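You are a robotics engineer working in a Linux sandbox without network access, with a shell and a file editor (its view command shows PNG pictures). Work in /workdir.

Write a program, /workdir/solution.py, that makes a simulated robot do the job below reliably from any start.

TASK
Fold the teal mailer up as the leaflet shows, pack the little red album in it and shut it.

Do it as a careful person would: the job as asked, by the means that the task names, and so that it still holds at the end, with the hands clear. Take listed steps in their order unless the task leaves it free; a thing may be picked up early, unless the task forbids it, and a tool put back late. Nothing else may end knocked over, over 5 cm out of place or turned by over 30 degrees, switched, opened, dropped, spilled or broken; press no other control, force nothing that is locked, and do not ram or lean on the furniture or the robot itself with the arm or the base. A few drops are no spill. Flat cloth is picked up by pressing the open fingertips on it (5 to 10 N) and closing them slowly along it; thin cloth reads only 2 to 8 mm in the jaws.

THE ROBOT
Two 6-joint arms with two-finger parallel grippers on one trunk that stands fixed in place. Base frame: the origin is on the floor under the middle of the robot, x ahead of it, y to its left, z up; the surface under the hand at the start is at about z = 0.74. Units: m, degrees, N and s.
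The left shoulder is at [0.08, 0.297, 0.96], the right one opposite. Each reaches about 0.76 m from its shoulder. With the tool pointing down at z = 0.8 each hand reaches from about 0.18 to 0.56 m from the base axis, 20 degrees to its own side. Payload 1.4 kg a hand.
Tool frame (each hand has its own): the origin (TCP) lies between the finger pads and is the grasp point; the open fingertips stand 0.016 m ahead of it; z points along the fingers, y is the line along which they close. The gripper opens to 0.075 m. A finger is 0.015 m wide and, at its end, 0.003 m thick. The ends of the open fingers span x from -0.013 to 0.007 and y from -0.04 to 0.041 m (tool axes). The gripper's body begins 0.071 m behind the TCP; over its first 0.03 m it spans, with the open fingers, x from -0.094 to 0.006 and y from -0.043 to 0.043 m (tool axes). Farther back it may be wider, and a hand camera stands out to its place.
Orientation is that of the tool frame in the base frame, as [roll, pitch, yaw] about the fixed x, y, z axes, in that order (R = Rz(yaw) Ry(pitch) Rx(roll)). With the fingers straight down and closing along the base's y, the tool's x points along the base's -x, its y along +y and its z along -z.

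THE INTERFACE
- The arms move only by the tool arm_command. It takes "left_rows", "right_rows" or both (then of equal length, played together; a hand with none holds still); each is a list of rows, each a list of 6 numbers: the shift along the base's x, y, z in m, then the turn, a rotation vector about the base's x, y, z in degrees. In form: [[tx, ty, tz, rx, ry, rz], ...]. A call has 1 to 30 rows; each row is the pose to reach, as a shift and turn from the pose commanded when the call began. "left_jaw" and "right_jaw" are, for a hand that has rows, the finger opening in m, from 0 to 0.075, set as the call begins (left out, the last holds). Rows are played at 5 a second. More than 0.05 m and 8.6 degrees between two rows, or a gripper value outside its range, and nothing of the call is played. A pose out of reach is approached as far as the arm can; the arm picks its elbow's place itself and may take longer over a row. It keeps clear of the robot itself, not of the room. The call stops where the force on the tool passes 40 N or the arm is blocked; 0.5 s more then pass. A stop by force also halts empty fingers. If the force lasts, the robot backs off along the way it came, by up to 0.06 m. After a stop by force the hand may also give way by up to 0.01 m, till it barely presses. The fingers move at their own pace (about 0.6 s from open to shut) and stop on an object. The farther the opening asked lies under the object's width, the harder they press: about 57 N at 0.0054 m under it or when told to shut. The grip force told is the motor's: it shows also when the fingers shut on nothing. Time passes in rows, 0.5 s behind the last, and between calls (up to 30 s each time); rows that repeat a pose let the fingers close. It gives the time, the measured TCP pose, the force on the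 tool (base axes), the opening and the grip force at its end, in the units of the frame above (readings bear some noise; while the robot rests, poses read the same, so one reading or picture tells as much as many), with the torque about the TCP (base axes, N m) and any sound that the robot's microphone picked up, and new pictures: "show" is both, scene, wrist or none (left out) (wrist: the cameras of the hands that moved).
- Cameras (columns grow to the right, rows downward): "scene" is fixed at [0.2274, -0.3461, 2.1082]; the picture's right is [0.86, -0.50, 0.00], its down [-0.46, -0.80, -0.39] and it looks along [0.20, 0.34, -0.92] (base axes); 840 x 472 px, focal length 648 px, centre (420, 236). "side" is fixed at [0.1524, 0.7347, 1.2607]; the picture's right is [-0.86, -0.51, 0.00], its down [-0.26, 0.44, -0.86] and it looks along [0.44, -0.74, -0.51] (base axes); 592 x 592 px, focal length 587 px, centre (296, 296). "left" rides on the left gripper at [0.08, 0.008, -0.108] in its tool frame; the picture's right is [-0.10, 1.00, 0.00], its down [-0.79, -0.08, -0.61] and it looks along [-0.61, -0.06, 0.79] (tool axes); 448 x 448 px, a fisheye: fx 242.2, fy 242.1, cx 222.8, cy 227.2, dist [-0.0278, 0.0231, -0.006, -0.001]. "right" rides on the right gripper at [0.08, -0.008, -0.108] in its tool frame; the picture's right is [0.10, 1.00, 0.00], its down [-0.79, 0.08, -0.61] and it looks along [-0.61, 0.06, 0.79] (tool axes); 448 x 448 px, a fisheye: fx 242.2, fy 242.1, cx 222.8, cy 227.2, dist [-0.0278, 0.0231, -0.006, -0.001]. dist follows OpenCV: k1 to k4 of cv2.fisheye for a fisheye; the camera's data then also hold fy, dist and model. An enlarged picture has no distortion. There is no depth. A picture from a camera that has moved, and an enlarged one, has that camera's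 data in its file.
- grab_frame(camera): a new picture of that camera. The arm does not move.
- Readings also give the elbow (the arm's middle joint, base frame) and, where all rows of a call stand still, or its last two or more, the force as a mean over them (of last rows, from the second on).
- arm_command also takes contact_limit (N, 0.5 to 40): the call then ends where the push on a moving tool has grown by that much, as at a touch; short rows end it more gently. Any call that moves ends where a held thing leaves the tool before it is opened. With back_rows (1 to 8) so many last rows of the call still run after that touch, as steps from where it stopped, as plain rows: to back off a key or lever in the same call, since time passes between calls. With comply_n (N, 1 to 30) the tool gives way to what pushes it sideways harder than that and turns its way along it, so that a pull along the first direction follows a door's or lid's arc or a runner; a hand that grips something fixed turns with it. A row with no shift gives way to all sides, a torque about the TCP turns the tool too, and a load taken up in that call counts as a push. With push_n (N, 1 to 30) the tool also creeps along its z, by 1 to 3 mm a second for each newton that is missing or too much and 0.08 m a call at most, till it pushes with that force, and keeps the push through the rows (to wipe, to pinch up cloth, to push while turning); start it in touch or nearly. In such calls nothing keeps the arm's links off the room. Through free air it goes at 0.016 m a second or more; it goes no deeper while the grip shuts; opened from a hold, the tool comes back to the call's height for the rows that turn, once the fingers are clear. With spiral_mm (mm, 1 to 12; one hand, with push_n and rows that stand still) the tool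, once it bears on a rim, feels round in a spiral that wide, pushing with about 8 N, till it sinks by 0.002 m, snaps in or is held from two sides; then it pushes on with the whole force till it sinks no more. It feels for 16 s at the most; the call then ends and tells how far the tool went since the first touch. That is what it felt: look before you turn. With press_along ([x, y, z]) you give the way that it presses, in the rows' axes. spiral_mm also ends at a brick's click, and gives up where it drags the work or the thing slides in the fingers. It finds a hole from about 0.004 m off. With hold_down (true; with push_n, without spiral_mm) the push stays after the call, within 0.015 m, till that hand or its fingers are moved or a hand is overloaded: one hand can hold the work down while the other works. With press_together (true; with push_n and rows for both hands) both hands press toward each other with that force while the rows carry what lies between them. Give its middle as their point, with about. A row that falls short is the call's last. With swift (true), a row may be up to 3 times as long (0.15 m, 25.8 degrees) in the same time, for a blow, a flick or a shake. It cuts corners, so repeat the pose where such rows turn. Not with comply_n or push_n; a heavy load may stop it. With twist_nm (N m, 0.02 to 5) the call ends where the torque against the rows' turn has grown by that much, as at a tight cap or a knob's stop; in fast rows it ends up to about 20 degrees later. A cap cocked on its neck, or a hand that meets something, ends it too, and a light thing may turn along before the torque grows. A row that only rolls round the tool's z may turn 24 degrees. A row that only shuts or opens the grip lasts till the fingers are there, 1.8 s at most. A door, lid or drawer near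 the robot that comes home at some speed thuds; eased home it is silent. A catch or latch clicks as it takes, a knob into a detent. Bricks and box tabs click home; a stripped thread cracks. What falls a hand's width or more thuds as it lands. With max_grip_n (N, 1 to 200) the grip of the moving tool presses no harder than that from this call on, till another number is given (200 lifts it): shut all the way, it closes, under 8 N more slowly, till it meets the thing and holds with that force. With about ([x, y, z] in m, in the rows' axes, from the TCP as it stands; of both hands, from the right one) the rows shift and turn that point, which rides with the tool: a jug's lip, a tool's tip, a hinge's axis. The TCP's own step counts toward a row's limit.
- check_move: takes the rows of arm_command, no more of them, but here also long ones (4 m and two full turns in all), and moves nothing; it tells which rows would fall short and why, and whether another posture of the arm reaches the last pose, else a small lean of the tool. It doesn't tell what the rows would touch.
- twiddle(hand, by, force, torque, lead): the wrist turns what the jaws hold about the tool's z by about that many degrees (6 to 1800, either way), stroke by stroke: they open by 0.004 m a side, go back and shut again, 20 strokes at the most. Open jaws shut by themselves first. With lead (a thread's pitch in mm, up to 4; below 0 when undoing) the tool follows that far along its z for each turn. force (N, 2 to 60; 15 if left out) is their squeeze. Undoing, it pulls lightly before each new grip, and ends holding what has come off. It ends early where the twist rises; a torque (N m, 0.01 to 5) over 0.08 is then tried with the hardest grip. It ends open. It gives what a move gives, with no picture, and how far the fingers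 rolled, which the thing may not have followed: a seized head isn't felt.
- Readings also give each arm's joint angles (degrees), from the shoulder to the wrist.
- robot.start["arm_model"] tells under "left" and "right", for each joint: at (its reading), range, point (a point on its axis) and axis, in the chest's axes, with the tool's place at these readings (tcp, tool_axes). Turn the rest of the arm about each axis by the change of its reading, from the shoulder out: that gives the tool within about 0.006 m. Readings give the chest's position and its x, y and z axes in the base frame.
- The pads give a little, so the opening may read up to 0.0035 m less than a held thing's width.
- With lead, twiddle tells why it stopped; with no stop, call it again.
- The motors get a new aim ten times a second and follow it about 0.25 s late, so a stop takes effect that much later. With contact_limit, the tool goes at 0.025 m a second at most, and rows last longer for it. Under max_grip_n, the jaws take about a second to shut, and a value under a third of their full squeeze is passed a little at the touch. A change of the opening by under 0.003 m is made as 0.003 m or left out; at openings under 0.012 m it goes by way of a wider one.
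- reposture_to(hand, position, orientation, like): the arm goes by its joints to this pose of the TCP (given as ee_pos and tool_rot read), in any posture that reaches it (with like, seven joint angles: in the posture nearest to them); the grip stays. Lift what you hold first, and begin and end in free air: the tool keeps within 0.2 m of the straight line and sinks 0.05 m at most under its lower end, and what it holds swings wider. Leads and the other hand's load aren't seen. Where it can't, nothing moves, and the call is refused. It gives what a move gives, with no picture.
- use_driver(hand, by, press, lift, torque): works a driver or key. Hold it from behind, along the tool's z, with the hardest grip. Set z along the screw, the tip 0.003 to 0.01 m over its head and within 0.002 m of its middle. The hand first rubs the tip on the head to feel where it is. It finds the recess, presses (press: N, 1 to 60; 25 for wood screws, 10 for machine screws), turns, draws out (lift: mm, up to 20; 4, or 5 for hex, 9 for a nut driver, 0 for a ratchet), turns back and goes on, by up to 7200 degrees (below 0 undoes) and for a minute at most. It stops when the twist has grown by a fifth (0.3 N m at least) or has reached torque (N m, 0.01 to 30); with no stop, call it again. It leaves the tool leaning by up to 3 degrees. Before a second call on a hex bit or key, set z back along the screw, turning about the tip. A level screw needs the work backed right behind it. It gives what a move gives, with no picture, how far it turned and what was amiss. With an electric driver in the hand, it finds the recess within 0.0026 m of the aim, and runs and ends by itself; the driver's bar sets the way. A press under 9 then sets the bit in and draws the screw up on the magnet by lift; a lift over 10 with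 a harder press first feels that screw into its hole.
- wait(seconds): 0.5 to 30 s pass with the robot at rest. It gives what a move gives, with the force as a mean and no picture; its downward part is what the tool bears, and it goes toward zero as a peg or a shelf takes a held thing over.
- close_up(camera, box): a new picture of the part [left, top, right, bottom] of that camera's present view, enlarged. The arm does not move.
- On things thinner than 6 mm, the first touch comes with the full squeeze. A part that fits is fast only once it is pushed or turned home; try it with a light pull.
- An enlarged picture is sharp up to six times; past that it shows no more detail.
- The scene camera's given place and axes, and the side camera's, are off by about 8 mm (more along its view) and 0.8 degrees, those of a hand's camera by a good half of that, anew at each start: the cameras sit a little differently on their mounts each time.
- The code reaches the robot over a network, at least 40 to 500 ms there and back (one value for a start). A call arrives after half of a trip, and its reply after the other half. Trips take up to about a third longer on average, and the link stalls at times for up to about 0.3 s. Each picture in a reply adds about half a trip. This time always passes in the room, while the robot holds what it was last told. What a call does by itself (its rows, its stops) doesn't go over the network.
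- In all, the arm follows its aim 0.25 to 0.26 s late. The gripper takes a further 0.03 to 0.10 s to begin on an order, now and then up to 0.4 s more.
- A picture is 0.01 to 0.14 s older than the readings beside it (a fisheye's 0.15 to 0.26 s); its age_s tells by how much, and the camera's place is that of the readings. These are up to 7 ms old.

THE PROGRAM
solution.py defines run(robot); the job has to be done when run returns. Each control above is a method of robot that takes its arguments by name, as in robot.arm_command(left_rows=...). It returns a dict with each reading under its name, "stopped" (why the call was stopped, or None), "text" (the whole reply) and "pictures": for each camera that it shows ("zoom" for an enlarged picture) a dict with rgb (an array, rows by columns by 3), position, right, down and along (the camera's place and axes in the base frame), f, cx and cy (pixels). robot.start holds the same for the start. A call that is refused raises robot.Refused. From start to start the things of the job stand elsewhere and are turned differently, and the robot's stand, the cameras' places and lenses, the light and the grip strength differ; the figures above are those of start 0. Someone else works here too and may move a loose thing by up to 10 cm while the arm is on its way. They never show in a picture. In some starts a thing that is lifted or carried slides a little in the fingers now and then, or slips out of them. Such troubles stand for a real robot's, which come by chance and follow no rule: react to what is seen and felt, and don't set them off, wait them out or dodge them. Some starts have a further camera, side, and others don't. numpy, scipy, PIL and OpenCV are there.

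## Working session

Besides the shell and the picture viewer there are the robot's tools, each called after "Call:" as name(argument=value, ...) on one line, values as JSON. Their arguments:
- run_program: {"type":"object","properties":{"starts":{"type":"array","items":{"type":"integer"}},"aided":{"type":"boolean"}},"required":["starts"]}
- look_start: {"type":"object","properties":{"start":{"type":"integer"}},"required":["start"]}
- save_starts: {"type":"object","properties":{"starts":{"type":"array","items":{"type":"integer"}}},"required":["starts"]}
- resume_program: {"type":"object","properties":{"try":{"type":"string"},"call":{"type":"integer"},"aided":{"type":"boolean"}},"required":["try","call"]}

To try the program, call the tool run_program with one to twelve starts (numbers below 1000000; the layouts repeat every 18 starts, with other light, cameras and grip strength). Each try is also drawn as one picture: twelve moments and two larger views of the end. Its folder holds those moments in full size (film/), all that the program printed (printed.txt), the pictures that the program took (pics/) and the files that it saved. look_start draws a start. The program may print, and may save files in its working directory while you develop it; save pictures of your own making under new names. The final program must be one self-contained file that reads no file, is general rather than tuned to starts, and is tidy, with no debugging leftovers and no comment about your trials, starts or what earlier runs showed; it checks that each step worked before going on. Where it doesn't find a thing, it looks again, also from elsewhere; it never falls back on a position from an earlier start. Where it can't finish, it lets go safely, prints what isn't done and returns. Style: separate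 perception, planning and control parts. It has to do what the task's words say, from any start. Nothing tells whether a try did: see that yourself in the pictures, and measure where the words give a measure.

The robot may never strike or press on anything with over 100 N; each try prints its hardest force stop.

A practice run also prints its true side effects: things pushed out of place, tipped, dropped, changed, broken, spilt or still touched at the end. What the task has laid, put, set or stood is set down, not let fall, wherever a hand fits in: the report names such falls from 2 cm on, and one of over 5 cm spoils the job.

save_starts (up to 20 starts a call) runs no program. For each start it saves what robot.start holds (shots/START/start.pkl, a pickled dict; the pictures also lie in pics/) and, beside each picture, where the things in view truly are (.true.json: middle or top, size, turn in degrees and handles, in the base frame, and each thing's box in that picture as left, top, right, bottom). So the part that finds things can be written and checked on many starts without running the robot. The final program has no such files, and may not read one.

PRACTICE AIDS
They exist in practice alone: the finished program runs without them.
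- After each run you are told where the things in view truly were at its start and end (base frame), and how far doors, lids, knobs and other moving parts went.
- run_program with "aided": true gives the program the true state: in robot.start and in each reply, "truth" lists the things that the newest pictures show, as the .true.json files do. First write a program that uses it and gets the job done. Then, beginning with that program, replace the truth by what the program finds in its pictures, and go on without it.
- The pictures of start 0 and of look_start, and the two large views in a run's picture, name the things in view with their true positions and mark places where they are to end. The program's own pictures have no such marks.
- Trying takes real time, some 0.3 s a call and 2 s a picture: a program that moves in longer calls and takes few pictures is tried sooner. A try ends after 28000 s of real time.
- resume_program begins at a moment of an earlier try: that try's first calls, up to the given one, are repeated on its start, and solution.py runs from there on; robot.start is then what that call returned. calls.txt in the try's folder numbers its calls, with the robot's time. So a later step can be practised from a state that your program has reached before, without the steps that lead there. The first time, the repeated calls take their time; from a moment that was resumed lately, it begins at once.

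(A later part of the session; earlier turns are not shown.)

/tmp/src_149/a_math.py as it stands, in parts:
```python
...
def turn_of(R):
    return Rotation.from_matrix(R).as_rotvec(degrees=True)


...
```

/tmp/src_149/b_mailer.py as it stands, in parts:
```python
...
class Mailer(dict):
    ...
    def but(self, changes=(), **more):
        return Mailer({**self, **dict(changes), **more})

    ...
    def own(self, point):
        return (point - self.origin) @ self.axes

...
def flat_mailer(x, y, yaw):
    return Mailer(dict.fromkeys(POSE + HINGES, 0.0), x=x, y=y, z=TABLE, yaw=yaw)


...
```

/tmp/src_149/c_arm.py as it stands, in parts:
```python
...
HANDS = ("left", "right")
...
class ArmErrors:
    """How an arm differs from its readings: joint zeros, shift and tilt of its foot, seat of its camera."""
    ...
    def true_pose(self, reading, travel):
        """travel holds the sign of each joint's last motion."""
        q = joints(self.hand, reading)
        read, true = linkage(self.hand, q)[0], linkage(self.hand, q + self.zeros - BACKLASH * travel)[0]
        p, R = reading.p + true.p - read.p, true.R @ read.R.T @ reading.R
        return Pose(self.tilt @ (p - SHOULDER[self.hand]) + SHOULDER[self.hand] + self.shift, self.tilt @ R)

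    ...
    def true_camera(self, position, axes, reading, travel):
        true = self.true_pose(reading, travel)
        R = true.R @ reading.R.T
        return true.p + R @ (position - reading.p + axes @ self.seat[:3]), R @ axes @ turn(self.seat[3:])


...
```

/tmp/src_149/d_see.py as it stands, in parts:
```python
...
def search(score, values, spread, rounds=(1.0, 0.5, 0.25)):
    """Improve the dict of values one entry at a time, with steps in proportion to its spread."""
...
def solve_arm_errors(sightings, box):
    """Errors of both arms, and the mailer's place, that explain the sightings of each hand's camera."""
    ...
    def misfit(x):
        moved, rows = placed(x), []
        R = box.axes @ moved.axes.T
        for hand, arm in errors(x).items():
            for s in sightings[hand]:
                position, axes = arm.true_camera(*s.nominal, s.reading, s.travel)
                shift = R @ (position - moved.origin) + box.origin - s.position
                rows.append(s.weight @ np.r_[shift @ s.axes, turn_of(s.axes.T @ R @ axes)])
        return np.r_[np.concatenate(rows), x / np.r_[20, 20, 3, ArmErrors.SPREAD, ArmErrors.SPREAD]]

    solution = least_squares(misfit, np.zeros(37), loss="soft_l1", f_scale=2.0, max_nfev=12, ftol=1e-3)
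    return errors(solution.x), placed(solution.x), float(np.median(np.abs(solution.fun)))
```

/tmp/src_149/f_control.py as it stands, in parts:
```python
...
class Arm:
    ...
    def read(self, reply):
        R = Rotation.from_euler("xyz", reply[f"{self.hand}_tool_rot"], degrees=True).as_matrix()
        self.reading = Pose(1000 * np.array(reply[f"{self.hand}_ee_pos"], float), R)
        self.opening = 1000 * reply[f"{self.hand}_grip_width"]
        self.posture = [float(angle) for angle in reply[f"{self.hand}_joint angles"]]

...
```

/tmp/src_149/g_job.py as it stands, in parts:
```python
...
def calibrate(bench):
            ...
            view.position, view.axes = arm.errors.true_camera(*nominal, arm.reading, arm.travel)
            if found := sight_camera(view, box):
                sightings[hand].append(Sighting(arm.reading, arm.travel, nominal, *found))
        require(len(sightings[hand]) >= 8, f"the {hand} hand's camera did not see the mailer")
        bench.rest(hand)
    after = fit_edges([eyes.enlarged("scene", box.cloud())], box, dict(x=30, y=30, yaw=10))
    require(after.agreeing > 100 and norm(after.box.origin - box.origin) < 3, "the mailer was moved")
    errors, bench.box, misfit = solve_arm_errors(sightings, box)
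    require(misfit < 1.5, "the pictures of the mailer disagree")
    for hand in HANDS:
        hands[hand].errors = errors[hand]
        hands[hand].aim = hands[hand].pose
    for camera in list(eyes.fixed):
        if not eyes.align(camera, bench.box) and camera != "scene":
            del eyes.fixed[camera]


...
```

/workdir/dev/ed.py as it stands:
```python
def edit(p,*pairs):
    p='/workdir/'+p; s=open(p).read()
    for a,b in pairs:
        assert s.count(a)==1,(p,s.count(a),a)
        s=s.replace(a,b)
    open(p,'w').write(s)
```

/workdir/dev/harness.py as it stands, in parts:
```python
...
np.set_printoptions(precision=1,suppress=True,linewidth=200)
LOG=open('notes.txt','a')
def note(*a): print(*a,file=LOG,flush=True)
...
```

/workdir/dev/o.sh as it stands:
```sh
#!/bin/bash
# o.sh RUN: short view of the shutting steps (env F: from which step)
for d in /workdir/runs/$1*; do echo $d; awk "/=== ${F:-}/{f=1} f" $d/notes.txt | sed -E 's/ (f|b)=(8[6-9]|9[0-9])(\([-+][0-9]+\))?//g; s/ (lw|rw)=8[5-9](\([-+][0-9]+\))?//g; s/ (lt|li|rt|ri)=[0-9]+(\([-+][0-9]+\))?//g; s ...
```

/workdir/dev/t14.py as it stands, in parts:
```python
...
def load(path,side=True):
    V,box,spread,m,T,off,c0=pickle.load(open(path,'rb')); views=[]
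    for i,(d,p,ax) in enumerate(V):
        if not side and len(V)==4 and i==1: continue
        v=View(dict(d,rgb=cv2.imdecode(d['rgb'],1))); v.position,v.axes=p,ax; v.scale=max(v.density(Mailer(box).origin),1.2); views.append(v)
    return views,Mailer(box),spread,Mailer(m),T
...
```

```bash
cd /workdir; cat > /tmp/cal2.py <<'EOF'
import sys,pickle,glob; sys.path.insert(0,'/workdir/src')
from g_job import *
np.set_printoptions(precision=1,suppress=True,linewidth=200)
def solve(S,box,scale=True,wide=1,nfev=40):
    def errors(x): return {hand: ArmErrors(hand, ArmErrors.USUAL + values) for hand, values in zip(HANDS, np.split(x[4:], 2))}
    def misfit(x):
        moved, rows = box.but(x=box["x"] + x[0], y=box["y"] + x[1], yaw=box["yaw"] + x[2]), []
        R = box.axes @ moved.axes.T
        for hand, arm in errors(x).items():
            for s in S[hand]:
                position, axes = arm.true_camera(*s.nominal, s.reading, s.travel)
                shift = R @ (position - moved.origin)*(1+x[3]/100) + box.origin - s.position
                rows.append(s.weight @ np.r_[shift @ s.axes, turn_of(s.axes.T @ R @ axes)])
        return np.r_[np.concatenate(rows), x / np.r_[20, 20, 3, 5 if scale else 1e-3, ArmErrors.SPREAD*wide, ArmErrors.SPREAD*wide]]
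    sol=least_squares(misfit, np.zeros(38), loss="soft_l1", f_scale=2.0, max_nfev=nfev, ftol=1e-4)
    return sol
for r in sys.argv[1:]:
    S,b=pickle.load(open(f'/workdir/runs/{r}/sightings.pkl','rb')); box=flat_mailer(0,0,0).but(b)
    for sc,w in ((False,1),(True,1),(False,5)):
        s=solve(S,box,sc,w); print(r,sc,w,round(float(np.median(np.abs(s.fun))),2),s.x[:4],s.x[4:15],s.x[21:32])
EOF
python /tmp/cal2.py 159_start420 159_start416; python - <<'EOF'
import json
for r in ('159_start420','159_start416'):
    for c in ('left','right'):
        d=json.load(open(f'/workdir/runs/{r}/pics/000_{c}.json')); print(r,{k:d[k] for k in d if k in('f','fy','cx','cy','dist')})
EOF
grep -n "^class View" -A50 src/d_see.py | head -70
```

```text
159_start420 False 1 0.57 [-10.2  -5.   -0.3  -0. ] [-0.1  0.3  0.   3.2  0.7  5.8  5.6 -4.1 -4.5  0.3 -0.2] [ 0.4  0.2 -0.3  1.3 -2.  -1.3 -3.8  4.5 -2.8 -0.1  0. ]
159_start420 True 1 0.56 [-10.2  -4.6  -0.3  -0.6] [-0.1  0.2  0.1  3.1  0.8  5.8  5.6 -3.6 -3.2  0.3 -0. ] [ 0.4  0.1 -0.1  1.1 -2.  -1.3 -3.8  3.9 -1.1 -0.1  0.1]
159_start420 False 5 0.45 [-3.7 -2.5 -0.2 -0. ] [ 0.   0.3 -0.   3.2  0.7  5.4 11.6 -2.3 -4.9  0.2 -0.2] [ 0.5  0.2 -0.4  1.5 -2.  -1.3  3.4  6.2 -3.5 -0.  -0. ]
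159_start416 False 1 0.49 [ 5.5 -6.3  0.4 -0. ] [ -0.3  -0.8   0.4  -2.8   0.9   0.  -10.4   0.8  -0.8  -0.2   0.4] [-0.2 -1.1 -0.1  2.9  0.6 -2.1  9.  -0.4 -1.6 -1.   1. ]
159_start416 True 1 0.47 [ 5.3 -6.4  0.4 -0.5] [ -0.3  -0.8   0.3  -2.8   0.9   0.  -10.7   1.3   0.2  -0.2   0.5] [-0.1 -1.1 -0.   2.8  0.6 -2.1  9.3 -0.9 -1.1 -1.   1. ]
159_start416 False 5 0.36 [ 1.9 -3.7  0.4 -0. ] [ -0.3  -0.9   0.6  -2.9   0.9   0.1 -13.7   3.5  -0.2  -0.2   0.5] [-0.1 -1.3 -0.1  2.9  0.6 -2.   5.8  2.3 -1.5 -1.2  1.1]
159_start420 {'f': 242.2, 'cx': 222.8, 'cy': 227.2, 'fy': 242.1, 'dist': [-0.0278, 0.0231, -0.006, -0.001]}
159_start420 {'f': 242.2, 'cx': 222.8, 'cy': 227.2, 'fy': 242.1, 'dist': [-0.0278, 0.0231, -0.006, -0.001]}
159_start416 {'f': 242.2, 'cx': 222.8, 'cy': 227.2, 'fy': 242.1, 'dist': [-0.0278, 0.0231, -0.006, -0.001]}
159_start416 {'f': 242.2, 'cx': 222.8, 'cy': 227.2, 'fy': 242.1, 'dist': [-0.0278, 0.0231, -0.006, -0.001]}
7:class View:
8-    """A picture with its camera. tint is 0 on the table, about 0.3 on grey things and 1 on teal card."""
9-
10-    def __init__(self, picture):
11-        self.data = picture
12-        self.position = 1000 * np.array(picture["position"], float)
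13-        self.axes = frame(picture["along"], np.array(picture["right"], float))
14-        self.rgb = cv2.GaussianBlur(np.asarray(picture["rgb"], "f4"), (0, 0), 0.8) + 6
15-        self.size = self.rgb.shape[:2]
16-        tint = np.log((self.rgb[..., 1] + self.rgb[..., 2]) / 2 / self.rgb[..., 0])
17-        wood = tint[(tint < -0.27) & (tint > -0.75) & (self.rgb[..., 0] > 90)]
18-        self.table_tint = float(np.median(wood)) if wood.size > 500 else -0.5
19-        self.tint = np.where(self.rgb.max(2) > 20, tint - self.table_tint, 0.35).astype("f4")
20-        evidence = (self.tint > TEAL).astype("f4") - (self.tint < WOOD)
21-        self.evidence = cv2.resize(evidence, None, fx=0.25, fy=0.25, interpolation=cv2.INTER_AREA)
22-        self.scale = 1.0
23-
24-    def move(self, offset):
25-        """Shift (mm) and turn (degrees) the camera in its own axes."""
26-        self.position, self.axes = self.position + self.axes @ offset[:3], self.axes @ turn(offset[3:])
27-
28-    def project(self, points, offset=None):
29-        d = self.data
30-        c = (points - self.position) @ self.axes
31-        if offset is not None:
32-            c = (c - offset[:3]) @ turn(offset[3:])
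33-        if d.get("dist") is None:
34-            xy = c[..., :2] / np.maximum(c[..., 2:], 1.0)
35-        else:
36-            r = np.hypot(c[..., :1], c[..., 1:2]) + 1e-9
37-            a = np.arctan2(r, c[..., 2:])
38-            xy = c[..., :2] / r * a * np.polyval([*d["dist"][::-1], 1], np.minimum(a, 1.5) ** 2)
39-        return xy * [d["f"], d.get("fy") or d["f"]] + [d["cx"] - 0.5, d["cy"] - 0.5]
40-
41-    def red(self):
42-        r, g, b = self.rgb.transpose(2, 0, 1)
43-        return cv2.morphologyEx(((g - b < 0.3 * (r - b)) & (self.tint < 0)).astype("u1"), cv2.MORPH_OPEN, np.ones((2, 2)))
44-
45-    def density(self, points):
46-        """Pixels per millimetre."""
47-        return self.data["f"] / np.linalg.norm(points - self.position, axis=-1)
48-
49-
50-def sample(image, pixels, outside):
51-    pixels = pixels.astype("f4")
52-    return cv2.remap(image, pixels[..., 0], pixels[..., 1], cv2.INTER_LINEAR, borderValue=outside)
53-
54-
55-def painted(polygons, shape, scale=1.0):
56-    mask = np.zeros(shape, "u1")
57-    for polygon in polygons:
```

```bash
cd /workdir; python - <<'EOF'
import sys; sys.path.insert(0,'dev')
from ed import edit
edit('src/d_see.py',("""        return np.r_[np.concatenate(rows), x / np.r_[20, 20, 3, ArmErrors.SPREAD, ArmErrors.SPREAD]]

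    solution = least_squares(misfit, np.zeros(37), loss="soft_l1", f_scale=2.0, max_nfev=12, ftol=1e-3)
""","""        return np.r_[np.concatenate(rows), x / spread]

    spread = np.r_[20, 20, 3, ArmErrors.SPREAD, ArmErrors.SPREAD]
    rough = least_squares(misfit, np.zeros(len(spread)), x_scale=spread, max_nfev=15, ftol=1e-3)
    solution = least_squares(misfit, rough.x, x_scale=spread, loss="soft_l1", f_scale=2.0, max_nfev=30, ftol=1e-4)
"""))
edit('src/g_job.py',("misfit < 1.5","misfit < 1.1"))
EOF
cat > /tmp/cal3.py <<'EOF'
import sys,pickle,glob,time,re; sys.path.insert(0,'/workdir/src')
from g_job import *
from multiprocessing import Pool
np.set_printoptions(precision=1,suppress=True,linewidth=200)
def f(p):
    S,b=pickle.load(open(p,'rb')); box=flat_mailer(0,0,0).but(b); t=time.time()
    E,m,mis=solve_arm_errors(S,box); t=time.time()-t
    old=[l for l in open(p.replace('sightings.pkl','notes.txt')) if 'calib [' in l][-1].split()[4]
    sts=sorted(glob.glob(p.replace('sightings.pkl','state_*.pkl')),key=lambda s:int(re.findall(r'\d+',s)[-1]))
    st=pickle.load(open(sts[0],'rb')); d=[]
    for h in HANDS:
        s=S[h][5]; a=E[h].true_pose(s.reading,s.travel); o=st['arms'][h].errors.true_pose(s.reading,s.travel)
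        d.append(m.own(a.p)-st['bench']['box'].own(o.p))
    return f"{p.split('/')[-2]} old {old} new {mis:.2f} t={t:.1f} {d[0]} {d[1]}"
with Pool(8) as P: print(*P.map(f,sorted(glob.glob('/workdir/runs/1[3-5]*/sightings.pkl'))),sep='\n')
EOF
nproc; OMP_NUM_THREADS=1 python /tmp/cal3.py
```

```text
2
132_start312 old 0.62 new 0.56 t=9.0 [ 2.   1.  -5.5] [-0.5 -0.3  0.3]
132_start313 old 0.55 new 0.51 t=7.9 [0.1 0.3 0.3] [-0.1  0.6  0. ]
132_start314 old 0.44 new 0.42 t=7.4 [ 0.   0.  -0.2] [-0.2 -0.3 -0. ]
132_start315 old 0.70 new 0.55 t=8.9 [-4.5  1.3  0.7] [0.2 0.2 1.1]
132_start316 old 0.59 new 0.59 t=8.0 [ 0. -0. -0.] [-0.  0. -0.]
132_start317 old 0.60 new 0.57 t=8.7 [1.3 0.6 0. ] [ 0.  0. -0.]
132_start318 old 0.56 new 0.55 t=7.8 [-0.1 -0.   0.2] [-0.  0.  0.]
132_start319 old 0.50 new 0.50 t=7.6 [ 0.  0. -0.] [-0.  0.  0.]
132_start320 old 0.50 new 0.50 t=7.6 [-0.2 -0.1 -0. ] [-0.2  0.2 -0.5]
145_start321 old 0.58 new 0.58 t=7.6 [-0. -0. -0.] [0. 0. 0.]
145_start322 old 0.49 new 0.49 t=7.6 [0. 0. 0.] [ 0. -0.  0.]
145_start323 old 0.48 new 0.49 t=8.0 [-0. -0.  0.] [-0. -0. -0.]
145_start324 old 0.51 new 0.48 t=8.0 [ 0.  0. -0.] [-0.  -0.1  0.1]
145_start325 old 0.59 new 0.59 t=7.8 [-0.  0.  0.] [-0.  0. -0.]
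145_start326 old 0.56 new 0.56 t=7.9 [ 0. -0.  0.] [ 0.  0. -0.]
145_start327 old 0.54 new 0.49 t=8.0 [ 0.3  0.1 -1.4] [-0.1  0.1 -0.5]
145_start328 old 0.60 new 0.52 t=6.9 [ 0.8  0.4 -4.9] [-0.2  0.4 -0.1]
145_start329 old 0.48 new 0.48 t=6.5 [ 0.  0. -0.] [-0.  0. -0.]
150_start404 old 0.43 new 0.43 t=6.5 [ 0. -0. -0.] [ 0. -0.  0.]
159_start416 old 0.49 new 0.49 t=6.2 [-0. -0.  0.] [-0. -0.  0.]
159_start420 old 1.39 new 0.57 t=6.4 [0.2 3.2 3.4] [ 2.7 -0.1  6.3]
159_start424 old 0.54 new 0.54 t=5.8 [ 0. -0.  0.] [-0.  0.  0.]
159_start425 old 0.54 new 0.47 t=5.7 [-0.  -0.1 -0. ] [-0.  -0.1 -0. ]
```

```bash
cd /workdir; F=lower_lid N=150 dev/o.sh 159_start424 | cut -c1-140
```

```text
/workdir/runs/159_start424
=== lower_lid done at call 600
 look z1 p-0 r-1 n558 b3 | tilt=0 l=51 t=-3
 wedge r [ 1 -82 22] e=[ 0 -6 -4] stop l [ 1 62 49]  l=86 t=53
 look z1 p1 r-1 n495 b1 | tilt=0 l=77 t=26
=== bend_tuck done at call 618
 look z1 p1 r-1 n524 b1 | tilt=0 l=74 t=26
 astride r [ -1 -105 60] e=[-1 -1 0] stop l [ 2 65 56]  l=75 t=26
 astride r [ -2 -83 61] e=[-2 7 3] stop l [ 1 65 52]  l=71 t=35
 astride r [ -1 -75 60] e=[-2 8 5] stop l [ 2 65 52]  l=68 t=48
 look z1 p0 r-0 n468 b1 | tilt=1 l=68 t=48
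 ! 635 ['stopped in row 3 (right hand): the held thing left the tool; the commanded pose is now the measured one']
 astride r [ -2 -53 70] e=[-2 0 10] stop l [ 0 76 45]  tilt=4 l=61 t=38
 look z5 p-3 r-1 n467 b1 | tilt=4 l=61 t=38(+3)
 ! 642 ['stopped in row 4 (right hand): the held thing left the tool; the commanded pose is now the measured one']
 astride r [ -2 -23 69] e=[-2 9 8] stop l [ 2 68 50]  l=44 t=38
 look z2 p1 r-1 n447 b2 | tilt=0 l=44 t=38(+14)
 astride r [ 2 -67 89] e=[ 1 1 -1] stop l [-2 60 47]  l=46 t=28
 look z1 p1 r-1 n618 b1 | tilt=0 l=46 t=28(+3)
SETBACK overfold_tuck the tuck flap did not stay folded
 look z1 p0 r-1 n399 b21 | tilt=0 l=46 t=28
=== recover done at call 666
 look z0 p0 r0 n761 b7 | tilt=0 l=46 t=28(+82)
=== size_up_lid done at call 673
 look z1 p0 r-0 n484 b2 | tilt=0 l=46(-4) t=26(+86)
 flap r [ -4 -29 97] e=[-4 12 9] stop l [ 1 59 51]  l=42 t=23
 astride r [ -3 -30 89] e=[-3 11 8] stop l [ 0 59 51]  l=44 t=22
 astride r [ -2 -36 84] e=[-3 18 15] stop l [ 0 59 51]  l=47 t=20
 astride r [ -1 -39 77] e=[-4 24 22] stop l [ 1 59 51]  l=52 t=14
 astride r [ -1 -41 70] e=[-5 30 28] stop l [ 0 59 51]  l=57 t=8
 astride r [ -1 -42 66] e=[-5 33 30] stop l [ 0 58 48]  l=60 t=5
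 astride r [ -1 -43 66] e=[-5 33 31] stop l [ 0 58 48]  l=60 t=5
 open r [ -3 -56 82] e=[-2 10 8]  l=49 t=11
 look z0 p0 r-0 n340 b2 | tilt=0 l=47(-3) t=14(+26)
SETBACK enter_tuck the tuck flap did not go in behind the front wall
 look z1 p0 r-0 n369 b25 | tilt=0 l=47 t=16(+3)
 look z1 p1 r-0 n440 b25 | tilt=0 l=47 t=16
=== recover done at call 721
 look z1 p-0 r0 n682 b8 | tilt=0 l=47 t=16(+98)
=== size_up_lid done at call 728
 look z1 p1 r-1 n394 b2 | tilt=0 l=47 t=16(+99)
 flap r [ -2 -31 94] e=[-3 11 7] stop l [-3 55 48]  l=44 t=16
 astride r [ 0 -35 86] e=[-1 7 5] stop l [-2 57 48]  l=47 t=16
 astride r [ 0 -38 82] e=[-2 15 11] stop l [-1 57 48]  l=49 t=15
 astride r [ 0 -40 77] e=[-2 21 19] stop l [-1 57 48]  l=52 t=14
 astride r [ -1 -44 69] e=[-4 26 25] stop l [-1 57 47]  l=58 t=6
 astride r [ 0 -47 61] e=[-4 28 25] stop l [-1 57 47]  l=65 t=-7
 ! 753 ['stopped in row 1 (right hand): the held thing left the tool; the commanded pose is now the measured one']
 astride r [ 0 -49 56] e=[-4 28 22] stop l [-1 57 49]  l=70 t=-16
 open r [ 0 -60 68] e=[-2 11 5]  l=61 t=-14
 look z0 p0 r-1 n379 b2 | tilt=0 l=56 t=-3(+47)
SETBACK enter_tuck the tuck flap did not go in behind the front wall
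 look z1 p1 r-0 n414 b27 | tilt=0 l=56(-5) t=-3(+18)
 look z1 p1 r-1 n433 b26 | tilt=0 l=56(-5) t=-3(+18)
=== recover done at call 776
 look z0 p-0 r0 n697 b10 | tilt=0 l=56
=== size_up_lid done at call 783
 look z1 p-0 r-1 n514 b3 | tilt=0 l=56 t=-3
 wedge r [ 1 -77 22] e=[ 0 -1 -3] stop l [-1 59 48]  l=81 t=76
 look z1 p0 r-0 n492 b1 | tilt=0 l=76 t=38
=== bend_tuck done at call 802
 look z1 p0 r-0 n502 b1 | tilt=0 l=74 t=38
 astride r [ 1 -100 49] e=[1 0 2] stop l [-2 60 45]  l=74 t=38
 astride r [ -2 -72 59] e=[-2 11 7] stop l [-3 59 44]  l=60 t=52
 look z1 p1 r-0 n447 b1 | tilt=0 l=59 t=52
 astride r [ -1 -43 67] e=[-2 10 9] stop l [-3 61 49]  l=45 t=44
 look z2 p0 r-1 n440 b2 | tilt=0 l=44 t=40(+9)
 astride r [ 2 -68 93] e=[2 1 3] stop l [-1 59 49]  l=44 t=37
 look z1 p1 r-0 n547 b1 | tilt=0 l=44 t=37(+3)
SETBACK overfold_tuck the tuck flap did not stay folded
 look z1 p0 r-0 n465 b27 | tilt=0 l=44 t=37
 look z1 p-0 r-0 n498 b26 | tilt=0 l=44 t=37
=== recover done at call 847
 look z0 p-0 r0 n833 b10 | tilt=0 l=44 t=37
=== size_up_lid done at call 854
 look z0 p-0 r0 n559 b8 | tilt=0 l=44 t=37
 press r [ 3 -30 88] e=[2 2 4]  l=69 t=37
 look z0 p0 r-0 n586 b7 | tilt=0 l=69 t=37
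=== lower_tuck_edge done at call 867
 look z1 p1 r-0 n528 b1 | tilt=0 l=69 t=37
 astride r [ 0 -100 64] e=[0 0 0] stop l [-3 61 43]  l=71 t=37
 astride r [ -3 -80 65] e=[-3 5 5] stop l [-3 59 43]  l=64 t=58
 look z1 p1 r-0 n454 b1 | tilt=0 l=64 t=59
 astride r [ -3 -52 67] e=[-4 1 7] stop l [-2 64 45]  tilt=6 l=59 t=92
 look z6 p-5 r-0 n565 b2 | tilt=6 l=59 t=92
 astride r [ -3 -32 68] e=[-3 2 6] stop l [-2 62 47]  tilt=3 l=51 t=116
 look z4 p-2 r-0 n462 b1 | tilt=2 l=51 t=116(+3)
 astride r [ -2 -17 67] e=[-4 3 6] stop l [-2 61 49]  l=48 t=133
 astride r [ -2 -16 65] e=[-5 5 6] stop l [-2 61 49]  l=48 t=133
 astride r [ -1 -34 62] e=[-6 7 3] stop l [-1 61 49]  l=45 t=103
 astride r [ 0 -66 92] e=[0 2 2] stop l [-2 60 50]  l=45 t=72
 look z1 p1 r-0 n634 b1 | tilt=0 l=45 t=72
=== overfold_tuck done at call 909
 look z1 p0 r-0 n629 b1 | tilt=0 l=45 t=72
 flap r [ 0 -40 91] e=[0 3 3] stop l [-2 59 46]  l=53 t=116
 astride r [ 2 -44 81] e=[ 1 -1 -1] stop l [-2 59 46]  l=57 t=113
 astride r [ 2 -46 75] e=[2 1 0] stop l [-2 59 46]  l=60 t=114
 astride r [ 2 -47 71] e=[3 4 2] stop l [-2 59 46]  l=63 t=113
 astride r [ 1 -50 65] e=[4 6 5] stop l [-2 59 46]  l=67 t=111
 astride r [ 1 -52 58] e=[4 7 6] stop l [-2 59 47]  l=72 t=108
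 astride r [ 1 -53 57] e=[4 8 7] stop l [-2 59 47]  l=73 t=108
 open r [ -1 -73 63] e=[-2 2 1]  l=72 t=101
 look z0 p1 r-0 n440 b1 | tilt=0 l=72 t=101
=== enter_tuck done at call 940
 look z1 p1 r-0 n486 b32 | tilt=0 l=72 t=101
 look z1 p1 r-1 n520 b22 | tilt=0 l=72 t=101
 press r [ 1 -40 48] e=[ 1 -4 -8]  l=92 t=88
 look z0 p-0 r-0 n739 b7 | tilt=0 l=92 t=88(-9)
=== press_lid done at call 962
```

```bash
cd /workdir; sed -n '/^def glance/,/^    def astride/p' src/i_shut.py; F=lower_lid N=45 dev/o.sh 159_start416 | cut -c1-140
```

```text
def glance(bench, *guesses):
    """The mailer as it is while the hands are at work on its lid; each guess gives the angles of lid and tuck flap."""
    box = bench.box
    try:
        first, *others = (dict(lid=lid, tuck=tuck) for lid, tuck in guesses)
        bench.box = box.but(first)
        return bench.look(unless=others, z=4, pitch=4, lid=6, tuck=10)
    finally:
        bench.box = box


def overfold_tuck(bench):
    """With one fingertip on the lid, push the tuck flap's edge round with the other pad; then squeeze the fold."""
    hands, box = bench.hands, bench.box.level()

    def on_edge(lid, tuck, lean, opening, depth, push=0, off=0):
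        point = tuck_point(lid, tuck, 46.3)
        return at(box, point + off * along(lid), turn(lean * EX) @ tool(0, 0, 0), pad(opening) - depth * EZ, push * unit(LID_CREASE - point))

    def spanning(lid, tuck, push=0, off=0, depth=bench.varied(9, 11, 7, 12)):
        slant = azimuth((75, depth)) + np.degrees(np.arcsin((46.3 * sin(tuck) + CARD / 2) / np.hypot(75, depth)))
        return on_edge(lid, tuck, slant + lid - 90 - 0.3 * push, 75, depth, push, off)

    def astride(lid, tuck, lean, push, depth):
/workdir/runs/159_start416
=== lower_lid done at call 563
 look z1 p0 r-0 n525 b5 | tilt=0 l=54 t=-6
 wedge r [ 2 -83 30] e=[ 2 -8 4] stop l [-1 58 44]  tilt=4 l=86 t=56
 look z1 p0 r-0 n532 b2 | tilt=0 l=77 t=28(+3)
=== bend_tuck done at call 584
 look z0 p-0 r-0 n494 b1 | tilt=0 l=75 t=28
 astride r [ 0 -103 57] e=[-1 2 1] stop l [ 0 63 44]  l=75 t=28
 astride r [ 2 -94 57] e=[ 2 -3 -1] stop l [ 1 64 44]  l=77 t=32
 astride r [ 2 -84 58] e=[1 0 2] stop l [ 1 66 44]  tilt=4 l=75 t=47
 astride r [ 1 -80 58] e=[1 3 3] stop l [ 1 66 44]  tilt=5 l=75 t=51
 astride r [ 1 -74 60] e=[0 9 6] stop l [ 1 67 44]  tilt=6 l=72 t=63
 astride r [ -2 -45 69] e=[-3 35 17] stop l [ 0 57 46]  l=51 t=116
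 look z1 p1 r0 n475 b2 | tilt=0 l=50 t=119
SETBACK overfold_tuck the finger lost the tuck flap's edge
 look z0 p1 r0 n358 b3 | tilt=0 l=62 t=68
=== recover done at call 621
 look z1 p0 r0 n672 b11 | tilt=0 l=62 t=68
=== size_up_lid done at call 628
 look z1 p0 r-0 n500 b1 | tilt=0 l=62 t=68
 flap r [ 1 -51 83] e=[ 1 -7 -6] stop l [-2 61 43]  l=62 t=106
 astride r [ 1 -53 75] e=[ 1 -8 -7] stop l [-1 62 44]  l=64 t=107
 astride r [ 2 -51 72] e=[ 3 -9 -8] stop l [-1 62 44]  l=65 t=111
 astride r [ 2 -49 70] e=[ 4 -8 -6] stop l [ 0 62 44]  l=67 t=115
 astride r [ 1 -49 67] e=[ 4 -5 -1] stop l [ 0 62 44]  l=68 t=117
 astride r [ 1 -49 62] e=[ 5 -3 2] stop l [ 0 62 44]  l=72 t=117
 astride r [ 1 -50 58] e=[ 5 -2 4] stop l [ 0 62 44]  l=74 t=116
 open r [ 3 -70 62] e=[2 2 0]  l=74 t=101
 look z0 p0 r-0 n591 b1 | tilt=0 l=74 t=101
=== enter_tuck done at call 663
 look z-0 p0 r0 n434 b3 | tilt=0 l=74 t=101
 press r [ -1 -41 52] e=[-1 -5 -6]  l=92 t=88
 look z1 p0 r-0 n882 b7 | tilt=0 l=92 t=88
=== press_lid done at call 683
```

```bash
cd /workdir; cat > dev/of.py <<'EOF'
#!/usr/bin/env python3
"""of.py PREFIX.. : (lid,tuck) sequences of overfold_tuck"""
import sys,glob,re
for a in sys.argv[1:]:
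  for d in sorted(glob.glob(f'/workdir/runs/{a}*')):
    try: L=open(d+'/notes.txt').read().split('\n')
    except OSError: continue
    out=[];on=False
    for l in L:
        if re.match(r'=== (bend_tuck|lower_tuck_edge|size_up_lid)',l): on=True; out.append('\n   ') if out and out[-1]!='\n   ' else None
        if not on: continue
        g=lambda k:(re.search(rf' {k}=(-?\d+)',l) or [0,'0'])[1]
        if 'peek astride' in l or 'peek wedge' in l: out.append(f"{'w' if 'wedge' in l else ''}{g('l')}/{g('t')}"+('^' if int(float(g('tilt')))>3 else ''))
        elif '] look' in l: out.append(f"[{g('l')}/{g('t')}]")
        elif l.startswith('SETBACK'): out.append('X '+l.split(' ',2)[2][:30]); on=False
        elif l.startswith('=== overfold'): out.append('ok'); on=False
    if out: print(d.split('/')[-1],*out)
EOF
python dev/of.py 13[2-9] 14[0-8] 150 159 | cut -c1-210
```

```text
132_start312 [73/27] 69/42 68/56 62/79 57/98 [57/98] 51/117 [51/117] 47/135 47/135 45/106 45/77 [45/77] ok
132_start313 [74/26] 71/40 70/53 65/67 57/95 52/102 [52/102] 48/116 [48/116] 38/125 38/124 40/71 40/71 [40/71] ok
132_start314 [74/35] 57/38 X the finger lost the tuck flap' 
    [70/35] 57/39 X the finger lost the tuck flap' 
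    [71/35] 74/47 X the finger lost the tuck flap' 
    [71/35] 58/50 54/66^ [54/66] 39/53 [39/53] 43/37 [43/37] X the tuck flap did not stay fol
132_start315 [74/28] 75/29 X the finger lost the tuck flap' 
    [73/28] 67/46 67/56 63/67 56/87 52/102 [52/102] 48/118 [48/118] 44/132 44/132 40/95 40/73 [40/73] ok
132_start316 [74/27] 70/43 70/57 64/82^ 57/104 [57/104] 54/120 [54/120] 51/135 51/135 49/107 49/71 [49/71] ok
132_start317 [73/35] 65/60 64/72 63/80 57/104 [57/104] 52/121 [52/121] 48/136 48/136 46/109 46/72 [46/72] ok
132_start318 [74/38] 66/64 63/76 57/104 [57/104] 54/119 [54/120] 49/135 49/135 43/101 43/78 [43/78] ok
132_start319 [74/30] 72/49^ 71/64^ 67/78^ 61/96 [60/96] 55/115 [55/115] 51/135 51/135 45/104 45/76 [45/76] ok
132_start320 [72/39] 59/68 59/77 54/97 [54/97] 49/114 [49/115] 42/131 42/130 41/96 41/74 [41/74] ok
133_start314 [74/35] 76/35 66/56 63/72 [62/73] 57/96 [57/96] 49/117 [49/117] 45/134 45/134 41/94 41/76 [41/76] ok
134_start315 [74/28] 74/28 73/41 72/51 72/55^ 69/62^ 52/102 [50/106] 46/100 [46/100] 46/60 [46/60] ok
145_start321 [75/30] 75/30 69/43 67/56 [67/57] 66/79^ [66/79] 52/108 [52/108] 48/135 49/135 40/86 40/76 [40/76] ok
145_start322 [67/37] 69/37 68/50 64/70 [64/70] 62/87^ [62/87] 55/110^ [55/110] 47/133 49/134 42/96 42/75 [42/75] ok
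145_start324 [74/29] 75/29 73/38 72/52^ [72/52] 70/65^ [70/65] 58/105^ [56/108] 50/134 50/133 46/108 46/72 [46/72] ok
145_start325 [74/28] 74/28 74/38^ 72/57^ 68/69^ [65/77] 58/101 [57/101] 50/121 [50/121] 45/133 46/133 44/104 44/76 [44/76] ok
145_start326 [74/27] 75/27 75/27 75/48^ 75/53^ 73/61^ [70/70] 52/111 [52/111] 50/123 [50/123] 46/135 46/135 43/101 43/76 [43/76] ok
145_start327 [73/35] 75/35 68/55 64/71 [63/73] 57/97 [57/98] 50/118 [50/118] 44/134 44/134 42/102 42/77 [42/77] ok
145_start328 [73/28] 74/27 73/32 73/45 73/47 73/52^ 53/101 [48/115] X the finger lost the tuck flap' 
    [78/66] 86/49 56/67 [56/67] 42/84 X the finger lost the tuck flap' 
    [76/66] 78/66 60/93 [60/93] 58/110 [58/110] 55/125 [55/125] 54/139 54/140 48/113 47/73 [47/73] ok
145_start329 [74/30] 75/30 72/41 72/51^ [71/52] 66/84^ [66/84] 56/110^ [56/111] 50/137 50/138 44/101 44/80 [44/80] ok
146_start323 [69/30] 71/29 69/44 66/64 [66/66] 56/104 [56/104] 51/118 [51/118] 46/134 46/134 43/99 43/77 [43/77] ok
148_start328 [67/63] 72/63 61/89 [61/89] 58/106 [58/106] 54/123 [54/123] 52/138 52/138 48/112 48/74 [48/74] ok
159_start416 [75/28] 75/28 77/32 75/47^ 75/51^ 72/63^ 51/116 [50/119] X the finger lost the tuck flap' 
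    [62/68] 62/106 64/107 65/111 67/115 68/117 72/117 74/116 [74/101] [74/101] [92/88]
159_start424 [74/26] 75/26 71/35 68/48 [68/48] 61/38^ [61/38] 44/38 [44/38] 46/28 [46/28] X the tuck flap did not stay fol 
    [46/26] 42/23 44/22 47/20 52/14 57/8 60/5 60/5 [47/14] X the tuck flap did not go in be 
    [47/16] 44/16 47/16 49/15 52/14 58/6 65/-7 70/-16 [56/-3] X the tuck flap did not go in be 
    [56/-3] w81/76 [76/38] 
    [74/38] 74/38 60/52 [59/52] 45/44 [44/40] 44/37 [44/37] X the tuck flap did not stay fol 
    [44/37] [69/37] 
    [69/37] 71/37 64/58 [64/59] 59/92^ [59/92] 51/116 [51/116] 48/133 48/133 45/103 45/72 [45/72] ok
159_start425 [75/37] 75/37 66/59 [66/59] 64/86^ [64/86] 51/114 [51/115] 47/134 48/134 44/99 43/76 [43/76] ok
```

```bash
cd /workdir; grep -n "^def best_fit" -B2 -A22 src/d_see.py; grep -n "^def bare_share" -A22 src/d_see.py; grep -n "^def fit_mailer" -A25 src/d_see.py; grep -n "^def painted" -A40 src/d_see.py
```

```text
212-
213-
214:def best_fit(views, fits):
215-    return max(fits, key=lambda fit: fit.agreeing + overlap(views, fit.box) / 30)
216-
217-
218-def bare_share(views, box):
219-    """How much of the model's silhouette lies on bare table rather than on teal."""
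220-    points = rim_points(box.stacked())
221-    under = np.concatenate([view.evidence[painted(by_panel(view.project(points)), view.evidence.shape, 0.25) > 0] for view in views])
222-    return (under < -0.5).sum() / max(1, (np.abs(under) > 0.5).sum())
223-
224-
225-def fit_mailer(views, box, spread):
226-    """Refine the expected state: roughly by areas where it is very uncertain, then by edges."""
227-    rough = {name: sigma for name, sigma in spread.items() if sigma >= (6 if name in POSE else 8)}
228-    start = search(lambda m: overlap(views, Mailer(m)) - 60 * sum(((m[n] - box[n]) / s) ** 2 for n, s in rough.items()),
229-                   box, rough, (1.0, 0.7, 0.5, 0.25))
230-    return best_fit(views, [fit_edges(views, box, spread, start=guess) for guess in ([box, start] if rough else [box])])
231-
232-
233-def relocate(views, box):
234-    """The place where the mailer fits best, if it has been moved as it is."""
235-    return Mailer(search(lambda m: overlap(views, Mailer(m)), box, dict(x=30, y=30, yaw=12), (1, 1, 0.5, 0.5, 0.25, 0.12)))
236-
218:def bare_share(views, box):
219-    """How much of the model's silhouette lies on bare table rather than on teal."""
220-    points = rim_points(box.stacked())
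221-    under = np.concatenate([view.evidence[painted(by_panel(view.project(points)), view.evidence.shape, 0.25) > 0] for view in views])
222-    return (under < -0.5).sum() / max(1, (np.abs(under) > 0.5).sum())
223-
224-
225-def fit_mailer(views, box, spread):
226-    """Refine the expected state: roughly by areas where it is very uncertain, then by edges."""
227-    rough = {name: sigma for name, sigma in spread.items() if sigma >= (6 if name in POSE else 8)}
228-    start = search(lambda m: overlap(views, Mailer(m)) - 60 * sum(((m[n] - box[n]) / s) ** 2 for n, s in rough.items()),
229-                   box, rough, (1.0, 0.7, 0.5, 0.25))
230-    return best_fit(views, [fit_edges(views, box, spread, start=guess) for guess in ([box, start] if rough else [box])])
231-
232-
233-def relocate(views, box):
234-    """The place where the mailer fits best, if it has been moved as it is."""
235-    return Mailer(search(lambda m: overlap(views, Mailer(m)), box, dict(x=30, y=30, yaw=12), (1, 1, 0.5, 0.5, 0.25, 0.12)))
236-
237-
238-def top_view(view, image, height, step, outside=0):
239-    """The picture laid onto a level plane; rows run along x from 0, columns along y from -600."""
240-    grid = np.mgrid[0:1000:step, -600:600:step, height:height + 1][..., 0].transpose(1, 2, 0)
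225:def fit_mailer(views, box, spread):
226-    """Refine the expected state: roughly by areas where it is very uncertain, then by edges."""
227-    rough = {name: sigma for name, sigma in spread.items() if sigma >= (6 if name in POSE else 8)}
228-    start = search(lambda m: overlap(views, Mailer(m)) - 60 * sum(((m[n] - box[n]) / s) ** 2 for n, s in rough.items()),
229-                   box, rough, (1.0, 0.7, 0.5, 0.25))
230-    return best_fit(views, [fit_edges(views, box, spread, start=guess) for guess in ([box, start] if rough else [box])])
231-
232-
233-def relocate(views, box):
234-    """The place where the mailer fits best, if it has been moved as it is."""
235-    return Mailer(search(lambda m: overlap(views, Mailer(m)), box, dict(x=30, y=30, yaw=12), (1, 1, 0.5, 0.5, 0.25, 0.12)))
236-
237-
238-def top_view(view, image, height, step, outside=0):
239-    """The picture laid onto a level plane; rows run along x from 0, columns along y from -600."""
240-    grid = np.mgrid[0:1000:step, -600:600:step, height:height + 1][..., 0].transpose(1, 2, 0)
241-    return sample(image, view.project(grid), outside)
242-
243-
244-def find_flat_mailer(views, step=5):
245-    """Best place of the flat blank on the table, and the share of it that is seen as teal."""
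246-    seen = np.clip(sum(top_view(v, (v.tint > TEAL).astype("f4") - (v.tint < WOOD), TABLE + CARD, step) for v in views), -1, 1)
247-    found = []
248-    for yaw in range(-250, 110, 4):
249-        outline = rim_points(flat_mailer(0, 0, yaw).stacked())[:, 1::-1] / step + 60
250-        shape = painted(by_panel(outline), (121, 121)).astype("f4")
55:def painted(polygons, shape, scale=1.0):
56-    mask = np.zeros(shape, "u1")
57-    for polygon in polygons:
58-        cv2.fillPoly(mask, [np.clip((polygon + 0.5) * scale * 8 - 4, -30000, 30000).astype("i4")], 1, shift=3)
59-    return mask
60-
61-
62-def by_panel(pixels):
63-    return np.split(pixels, np.flatnonzero(np.diff(RIM.panel)) + 1)
64-
65-
66-def rim_points(stacked, lift=0.0, chosen=slice(None), out=0.0):
67-    """Outline points in the base frame, lift mm above the middle of the card and out mm beyond the edge."""
68-    R, t = stacked
69-    panel = RIM.panel[chosen]
70-    local = RIM.point[chosen] + out * RIM.normal[chosen] + np.multiply.outer(lift, EZ)
71-    return np.einsum("nij,nj->ni", R[panel], local) + t[panel]
72-
73-
74-def unhidden(stacked, points, eye):
75-    """Which of the points no panel hides from the eye."""
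76-    R, t = stacked
77-    near = np.einsum("pji,pnj->pni", R, points - t[:, None]) - EZ * CARD / 2
78-    far = (np.einsum("pji,pj->pi", R, eye - t) - EZ * CARD / 2)[:, None]
79-    hit = near + (far - near) * (near[..., 2:] / (near[..., 2:] - far[..., 2:] + 1e-9))
80-    crossed = (near[..., 2] * far[..., 2] < 0) & (np.abs(near[..., 2]) > 0.5)
81-    return ~(crossed & (panel_at(hit) == np.arange(len(R))[:, None])).any(0)
82-
83-
84-Matches = namedtuple("Matches", "chosen lift target normal density")
85-
86-
87-def rim_profiles(view, stacked, offset, lift):
88-    """Pixels of the outline points, outward normals in the picture, pixels per mm, and which points can be used."""
89-    points = rim_points(stacked, lift)
90-    pixels, density = view.project(points, offset), view.density(points)
91-    along = pixels - np.roll(pixels, 1, 0)
92-    length = np.linalg.norm(along, axis=1)
93-    normal = along[:, ::-1] * [1, -1] / (length[:, None] + 1e-9)
94-    outward = view.project(rim_points(stacked, lift, out=1.0), offset) - pixels
95-    normal *= np.where(np.sum(normal * outward, 1) < 0, -1, 1)[:, None]
```

```bash
cd /workdir; ls runs/159_start424/look_06[67]*; python - <<'EOF'
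import cv2,numpy as np
a=[cv2.imread(f'/workdir/runs/159_start424/look_{n}.jpg') for n in ('0673','0728')]
cv2.imwrite('/tmp/a.png',np.vstack(a))
EOF
grep -n "^def overlap" -A12 src/d_see.py; sed -n '/^def match_edges/,/^def overlap/p' src/d_see.py | head -5; sed -n 96,200p src/d_see.py
```

```text
runs/159_start424/look_0666.jpg
runs/159_start424/look_0666.pkl
runs/159_start424/look_0673.jpg
runs/159_start424/look_0673.pkl
194:def overlap(views, box):
195-    """Area in square millimetres of teal under the model's silhouette, less that of bare table."""
196-    points = rim_points(box.stacked())
197-    return sum(16 * float(view.evidence[painted(by_panel(view.project(points)), view.evidence.shape, 0.25) > 0].sum())
198-               / view.scale ** 2 for view in views)
199-
200-
201-def search(score, values, spread, rounds=(1.0, 0.5, 0.25)):
202-    """Improve the dict of values one entry at a time, with steps in proportion to its spread."""
203-    best = score(values)
204-    for scale in rounds:
205-        for name, sigma in spread.items():
206-            centre = values
    inside = ((pixels > 0) & (pixels < view.size[::-1])).all(1)
    return pixels, normal, density, inside & ~RIM.corner & (length > density)


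def match_silhouette(view, stacked, offset, reach):
    """Pair points of the model's silhouette with the edge of the teal, looking up to reach mm away."""
    R, t = stacked
    lift = (np.sign(np.einsum("ni,ni->n", R[:, :, 2], view.position - t) - CARD / 2) * CARD / 2)[RIM.panel]
    pixels, normal, density, usable = rim_profiles(view, stacked, offset, lift)
    beside = sample(painted(by_panel(pixels), view.size), pixels[:, None] + normal[:, None] * vec(2.5, 5)[:, None], 1)
    chosen = np.flatnonzero(usable & (beside.max(1) == 0))
    if not chosen.size:
        return None
    pixels, normal, density = pixels[chosen], normal[chosen], density[chosen]
    half = int(min(60, reach * density.max())) + 6
    steps = np.arange(-half, half + 1.0)
    line = pixels[:, None] + normal[:, None] * steps[:, None]
    tint = sample(view.tint, line, 0.35)
    teal = tint > TEAL
    edge = np.zeros_like(teal)
    edge[:, 5:-6] = teal[:, 4:-7] & teal[:, 5:-6] & ~teal[:, 6:-5] & ~teal[:, 7:-4] & ~teal[:, 9:-2]
    rows, k = np.arange(len(chosen)), np.argmin(np.where(edge, np.abs(steps), 1e3), 1).clip(5, len(steps) - 7)
    window = line[rows[:, None], k[:, None] + np.arange(-2, 5)]
    colour = sample(view.rgb, window, 0)
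    level = (colour[..., 1] + colour[..., 2]) / 2 - colour[..., 0] * np.exp(view.table_tint + 0.5)
    shift = steps[k] - 2.5 + np.clip((level - level[:, -1:]) / (level[:, :1] - level[:, -1:] + 1e-3), 0, 1).sum(1)
    bright = colour[:, -1].min(1) > 110
    unshaded = (tint[rows, k + 4] < WOOD) | (shift > 1.5) | (bright & (reach < 10))
    framed = ((window[:, -1] > 1) & (window[:, -1] < np.subtract(view.size[::-1], 2))).all(1)
    good = edge[rows, k] & (np.abs(shift) < reach * density + 1) & unshaded & framed
    return Matches(chosen[good], lift[chosen[good]], (pixels + normal * shift[:, None])[good], normal[good], density[good])


def match_cut_edges(view, stacked, offset, reach):
    """Pair cut edges that face the camera with brown lines that have teal on both sides."""
    pixels, normal, density, usable = rim_profiles(view, stacked, offset, 0.0)
    points = rim_points(stacked)
    width = np.abs(np.sum((view.project(rim_points(stacked, CARD), offset) - pixels) * normal, 1))
    facing = np.sum((rim_points(stacked, out=1.0) - points) * (view.position - points), 1) > 0
    chosen = np.flatnonzero(usable & RIM.cut & facing & (width > 1.5) & (width < 24))
    chosen = chosen[unhidden(stacked, rim_points(stacked, 0.0, chosen, 1.0), view.position)]
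    if not chosen.size:
        return None
    pixels, normal, density = pixels[chosen], normal[chosen], density[chosen]
    pace = np.maximum(width[chosen], 3) / 4
    half = int(min(50, (reach * density / pace).max())) + 6
    steps = np.arange(-half, half + 1.0) * pace[:, None]
    line = pixels[:, None] + normal[:, None] * steps[..., None]
    sideways = (normal[:, ::-1] * [1, -1] * density[:, None])[:, None]
    tint = np.mean([sample(view.tint, line + sideways * s, 0.35) for s in (-2, 0, 2)], 0)
    flanks = np.minimum(np.roll(tint, 4, 1), np.roll(tint, -4, 1))
    dip = np.where(flanks > TEAL, flanks - (tint + np.roll(tint, 1, 1) + np.roll(tint, -1, 1)) / 3, 0)
    peak = (dip > 0.3) & (dip >= np.roll(dip, 1, 1)) & (dip >= np.roll(dip, -1, 1))
    peak[:, :4] = peak[:, -4:] = False
    rows, k = np.arange(len(chosen))[:, None], np.argmin(np.where(peak, np.abs(steps), 1e3), 1).clip(4, 2 * half - 4)[:, None]
    window = k + np.arange(-3, 4)
    depth = np.maximum(flanks[rows, k] - tint[rows, window], 1e-3)
    shift = (depth * steps[rows, window]).sum(1) / depth.sum(1)
    good = peak[rows, k][:, 0] & (np.abs(shift) < reach * density + 1)
    return Matches(chosen[good], np.zeros(good.sum()), (pixels + normal * shift[:, None])[good], normal[good], density[good])


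Fit = namedtuple("Fit", "box offsets information agreeing")


def fit_edges(views, box, spread, camera_spread=None, reaches=(12, 12, 8, 8, 5, 5, 3, 3), start=None):
    """Fit the entries of box named in spread to the card's edges; with camera_spread also each camera's offset."""
    names = list(spread)
    cameras = np.tile(np.repeat(camera_spread, 3), len(views)) if camera_spread else np.zeros(0)
    prior, sigma = np.r_[[box[n] for n in names], 0 * cameras], np.r_[list(spread.values()), cameras]
    x = np.r_[[(start or box)[n] for n in names], 0 * cameras]

    def unpack(x):
        return box.but(zip(names, x)), list(x[len(names):].reshape(-1, 6)) or [None] * len(views)

    def misfit(x, pairs):
        model, offsets = unpack(x)
        stacked = model.stacked()
        return np.concatenate([np.zeros(0)] + [
            np.sum((views[i].project(rim_points(stacked, m.lift, m.chosen), offsets[i]) - m.target) * m.normal, 1) / m.density
            for i, m in pairs])

    for reach in reaches:
        model, offsets = unpack(x)
        stacked = model.stacked()
        pairs = [(i, m) for i, view in enumerate(views) for match in (match_silhouette, match_cut_edges)
                 if (m := match(view, stacked, offsets[i], reach))]
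        error = misfit(x, pairs)
        J = np.array([misfit(x + 0.01 * e, pairs) - error for e in np.eye(len(x))]).T / 0.01
        step = np.zeros(len(x))
        for _ in range(4):
            weight = 0.3 / (1 + ((error + J @ step) / (reach / 3)) ** 2) / max(1, reach / 5) ** 2
            information = J.T @ (J * weight[:, None]) + np.diag(sigma ** -2.0)
            step = -np.linalg.solve(information, J.T @ (weight * error) + (x - prior) / sigma ** 2)
        x = x + step
    return Fit(*unpack(x), information, int((np.abs(error + J @ step) < 1.5).sum()))


def overlap(views, box):
    """Area in square millimetres of teal under the model's silhouette, less that of bare table."""
    points = rim_points(box.stacked())
    return sum(16 * float(view.evidence[painted(by_panel(view.project(points)), view.evidence.shape, 0.25) > 0].sum())
               / view.scale ** 2 for view in views)
```

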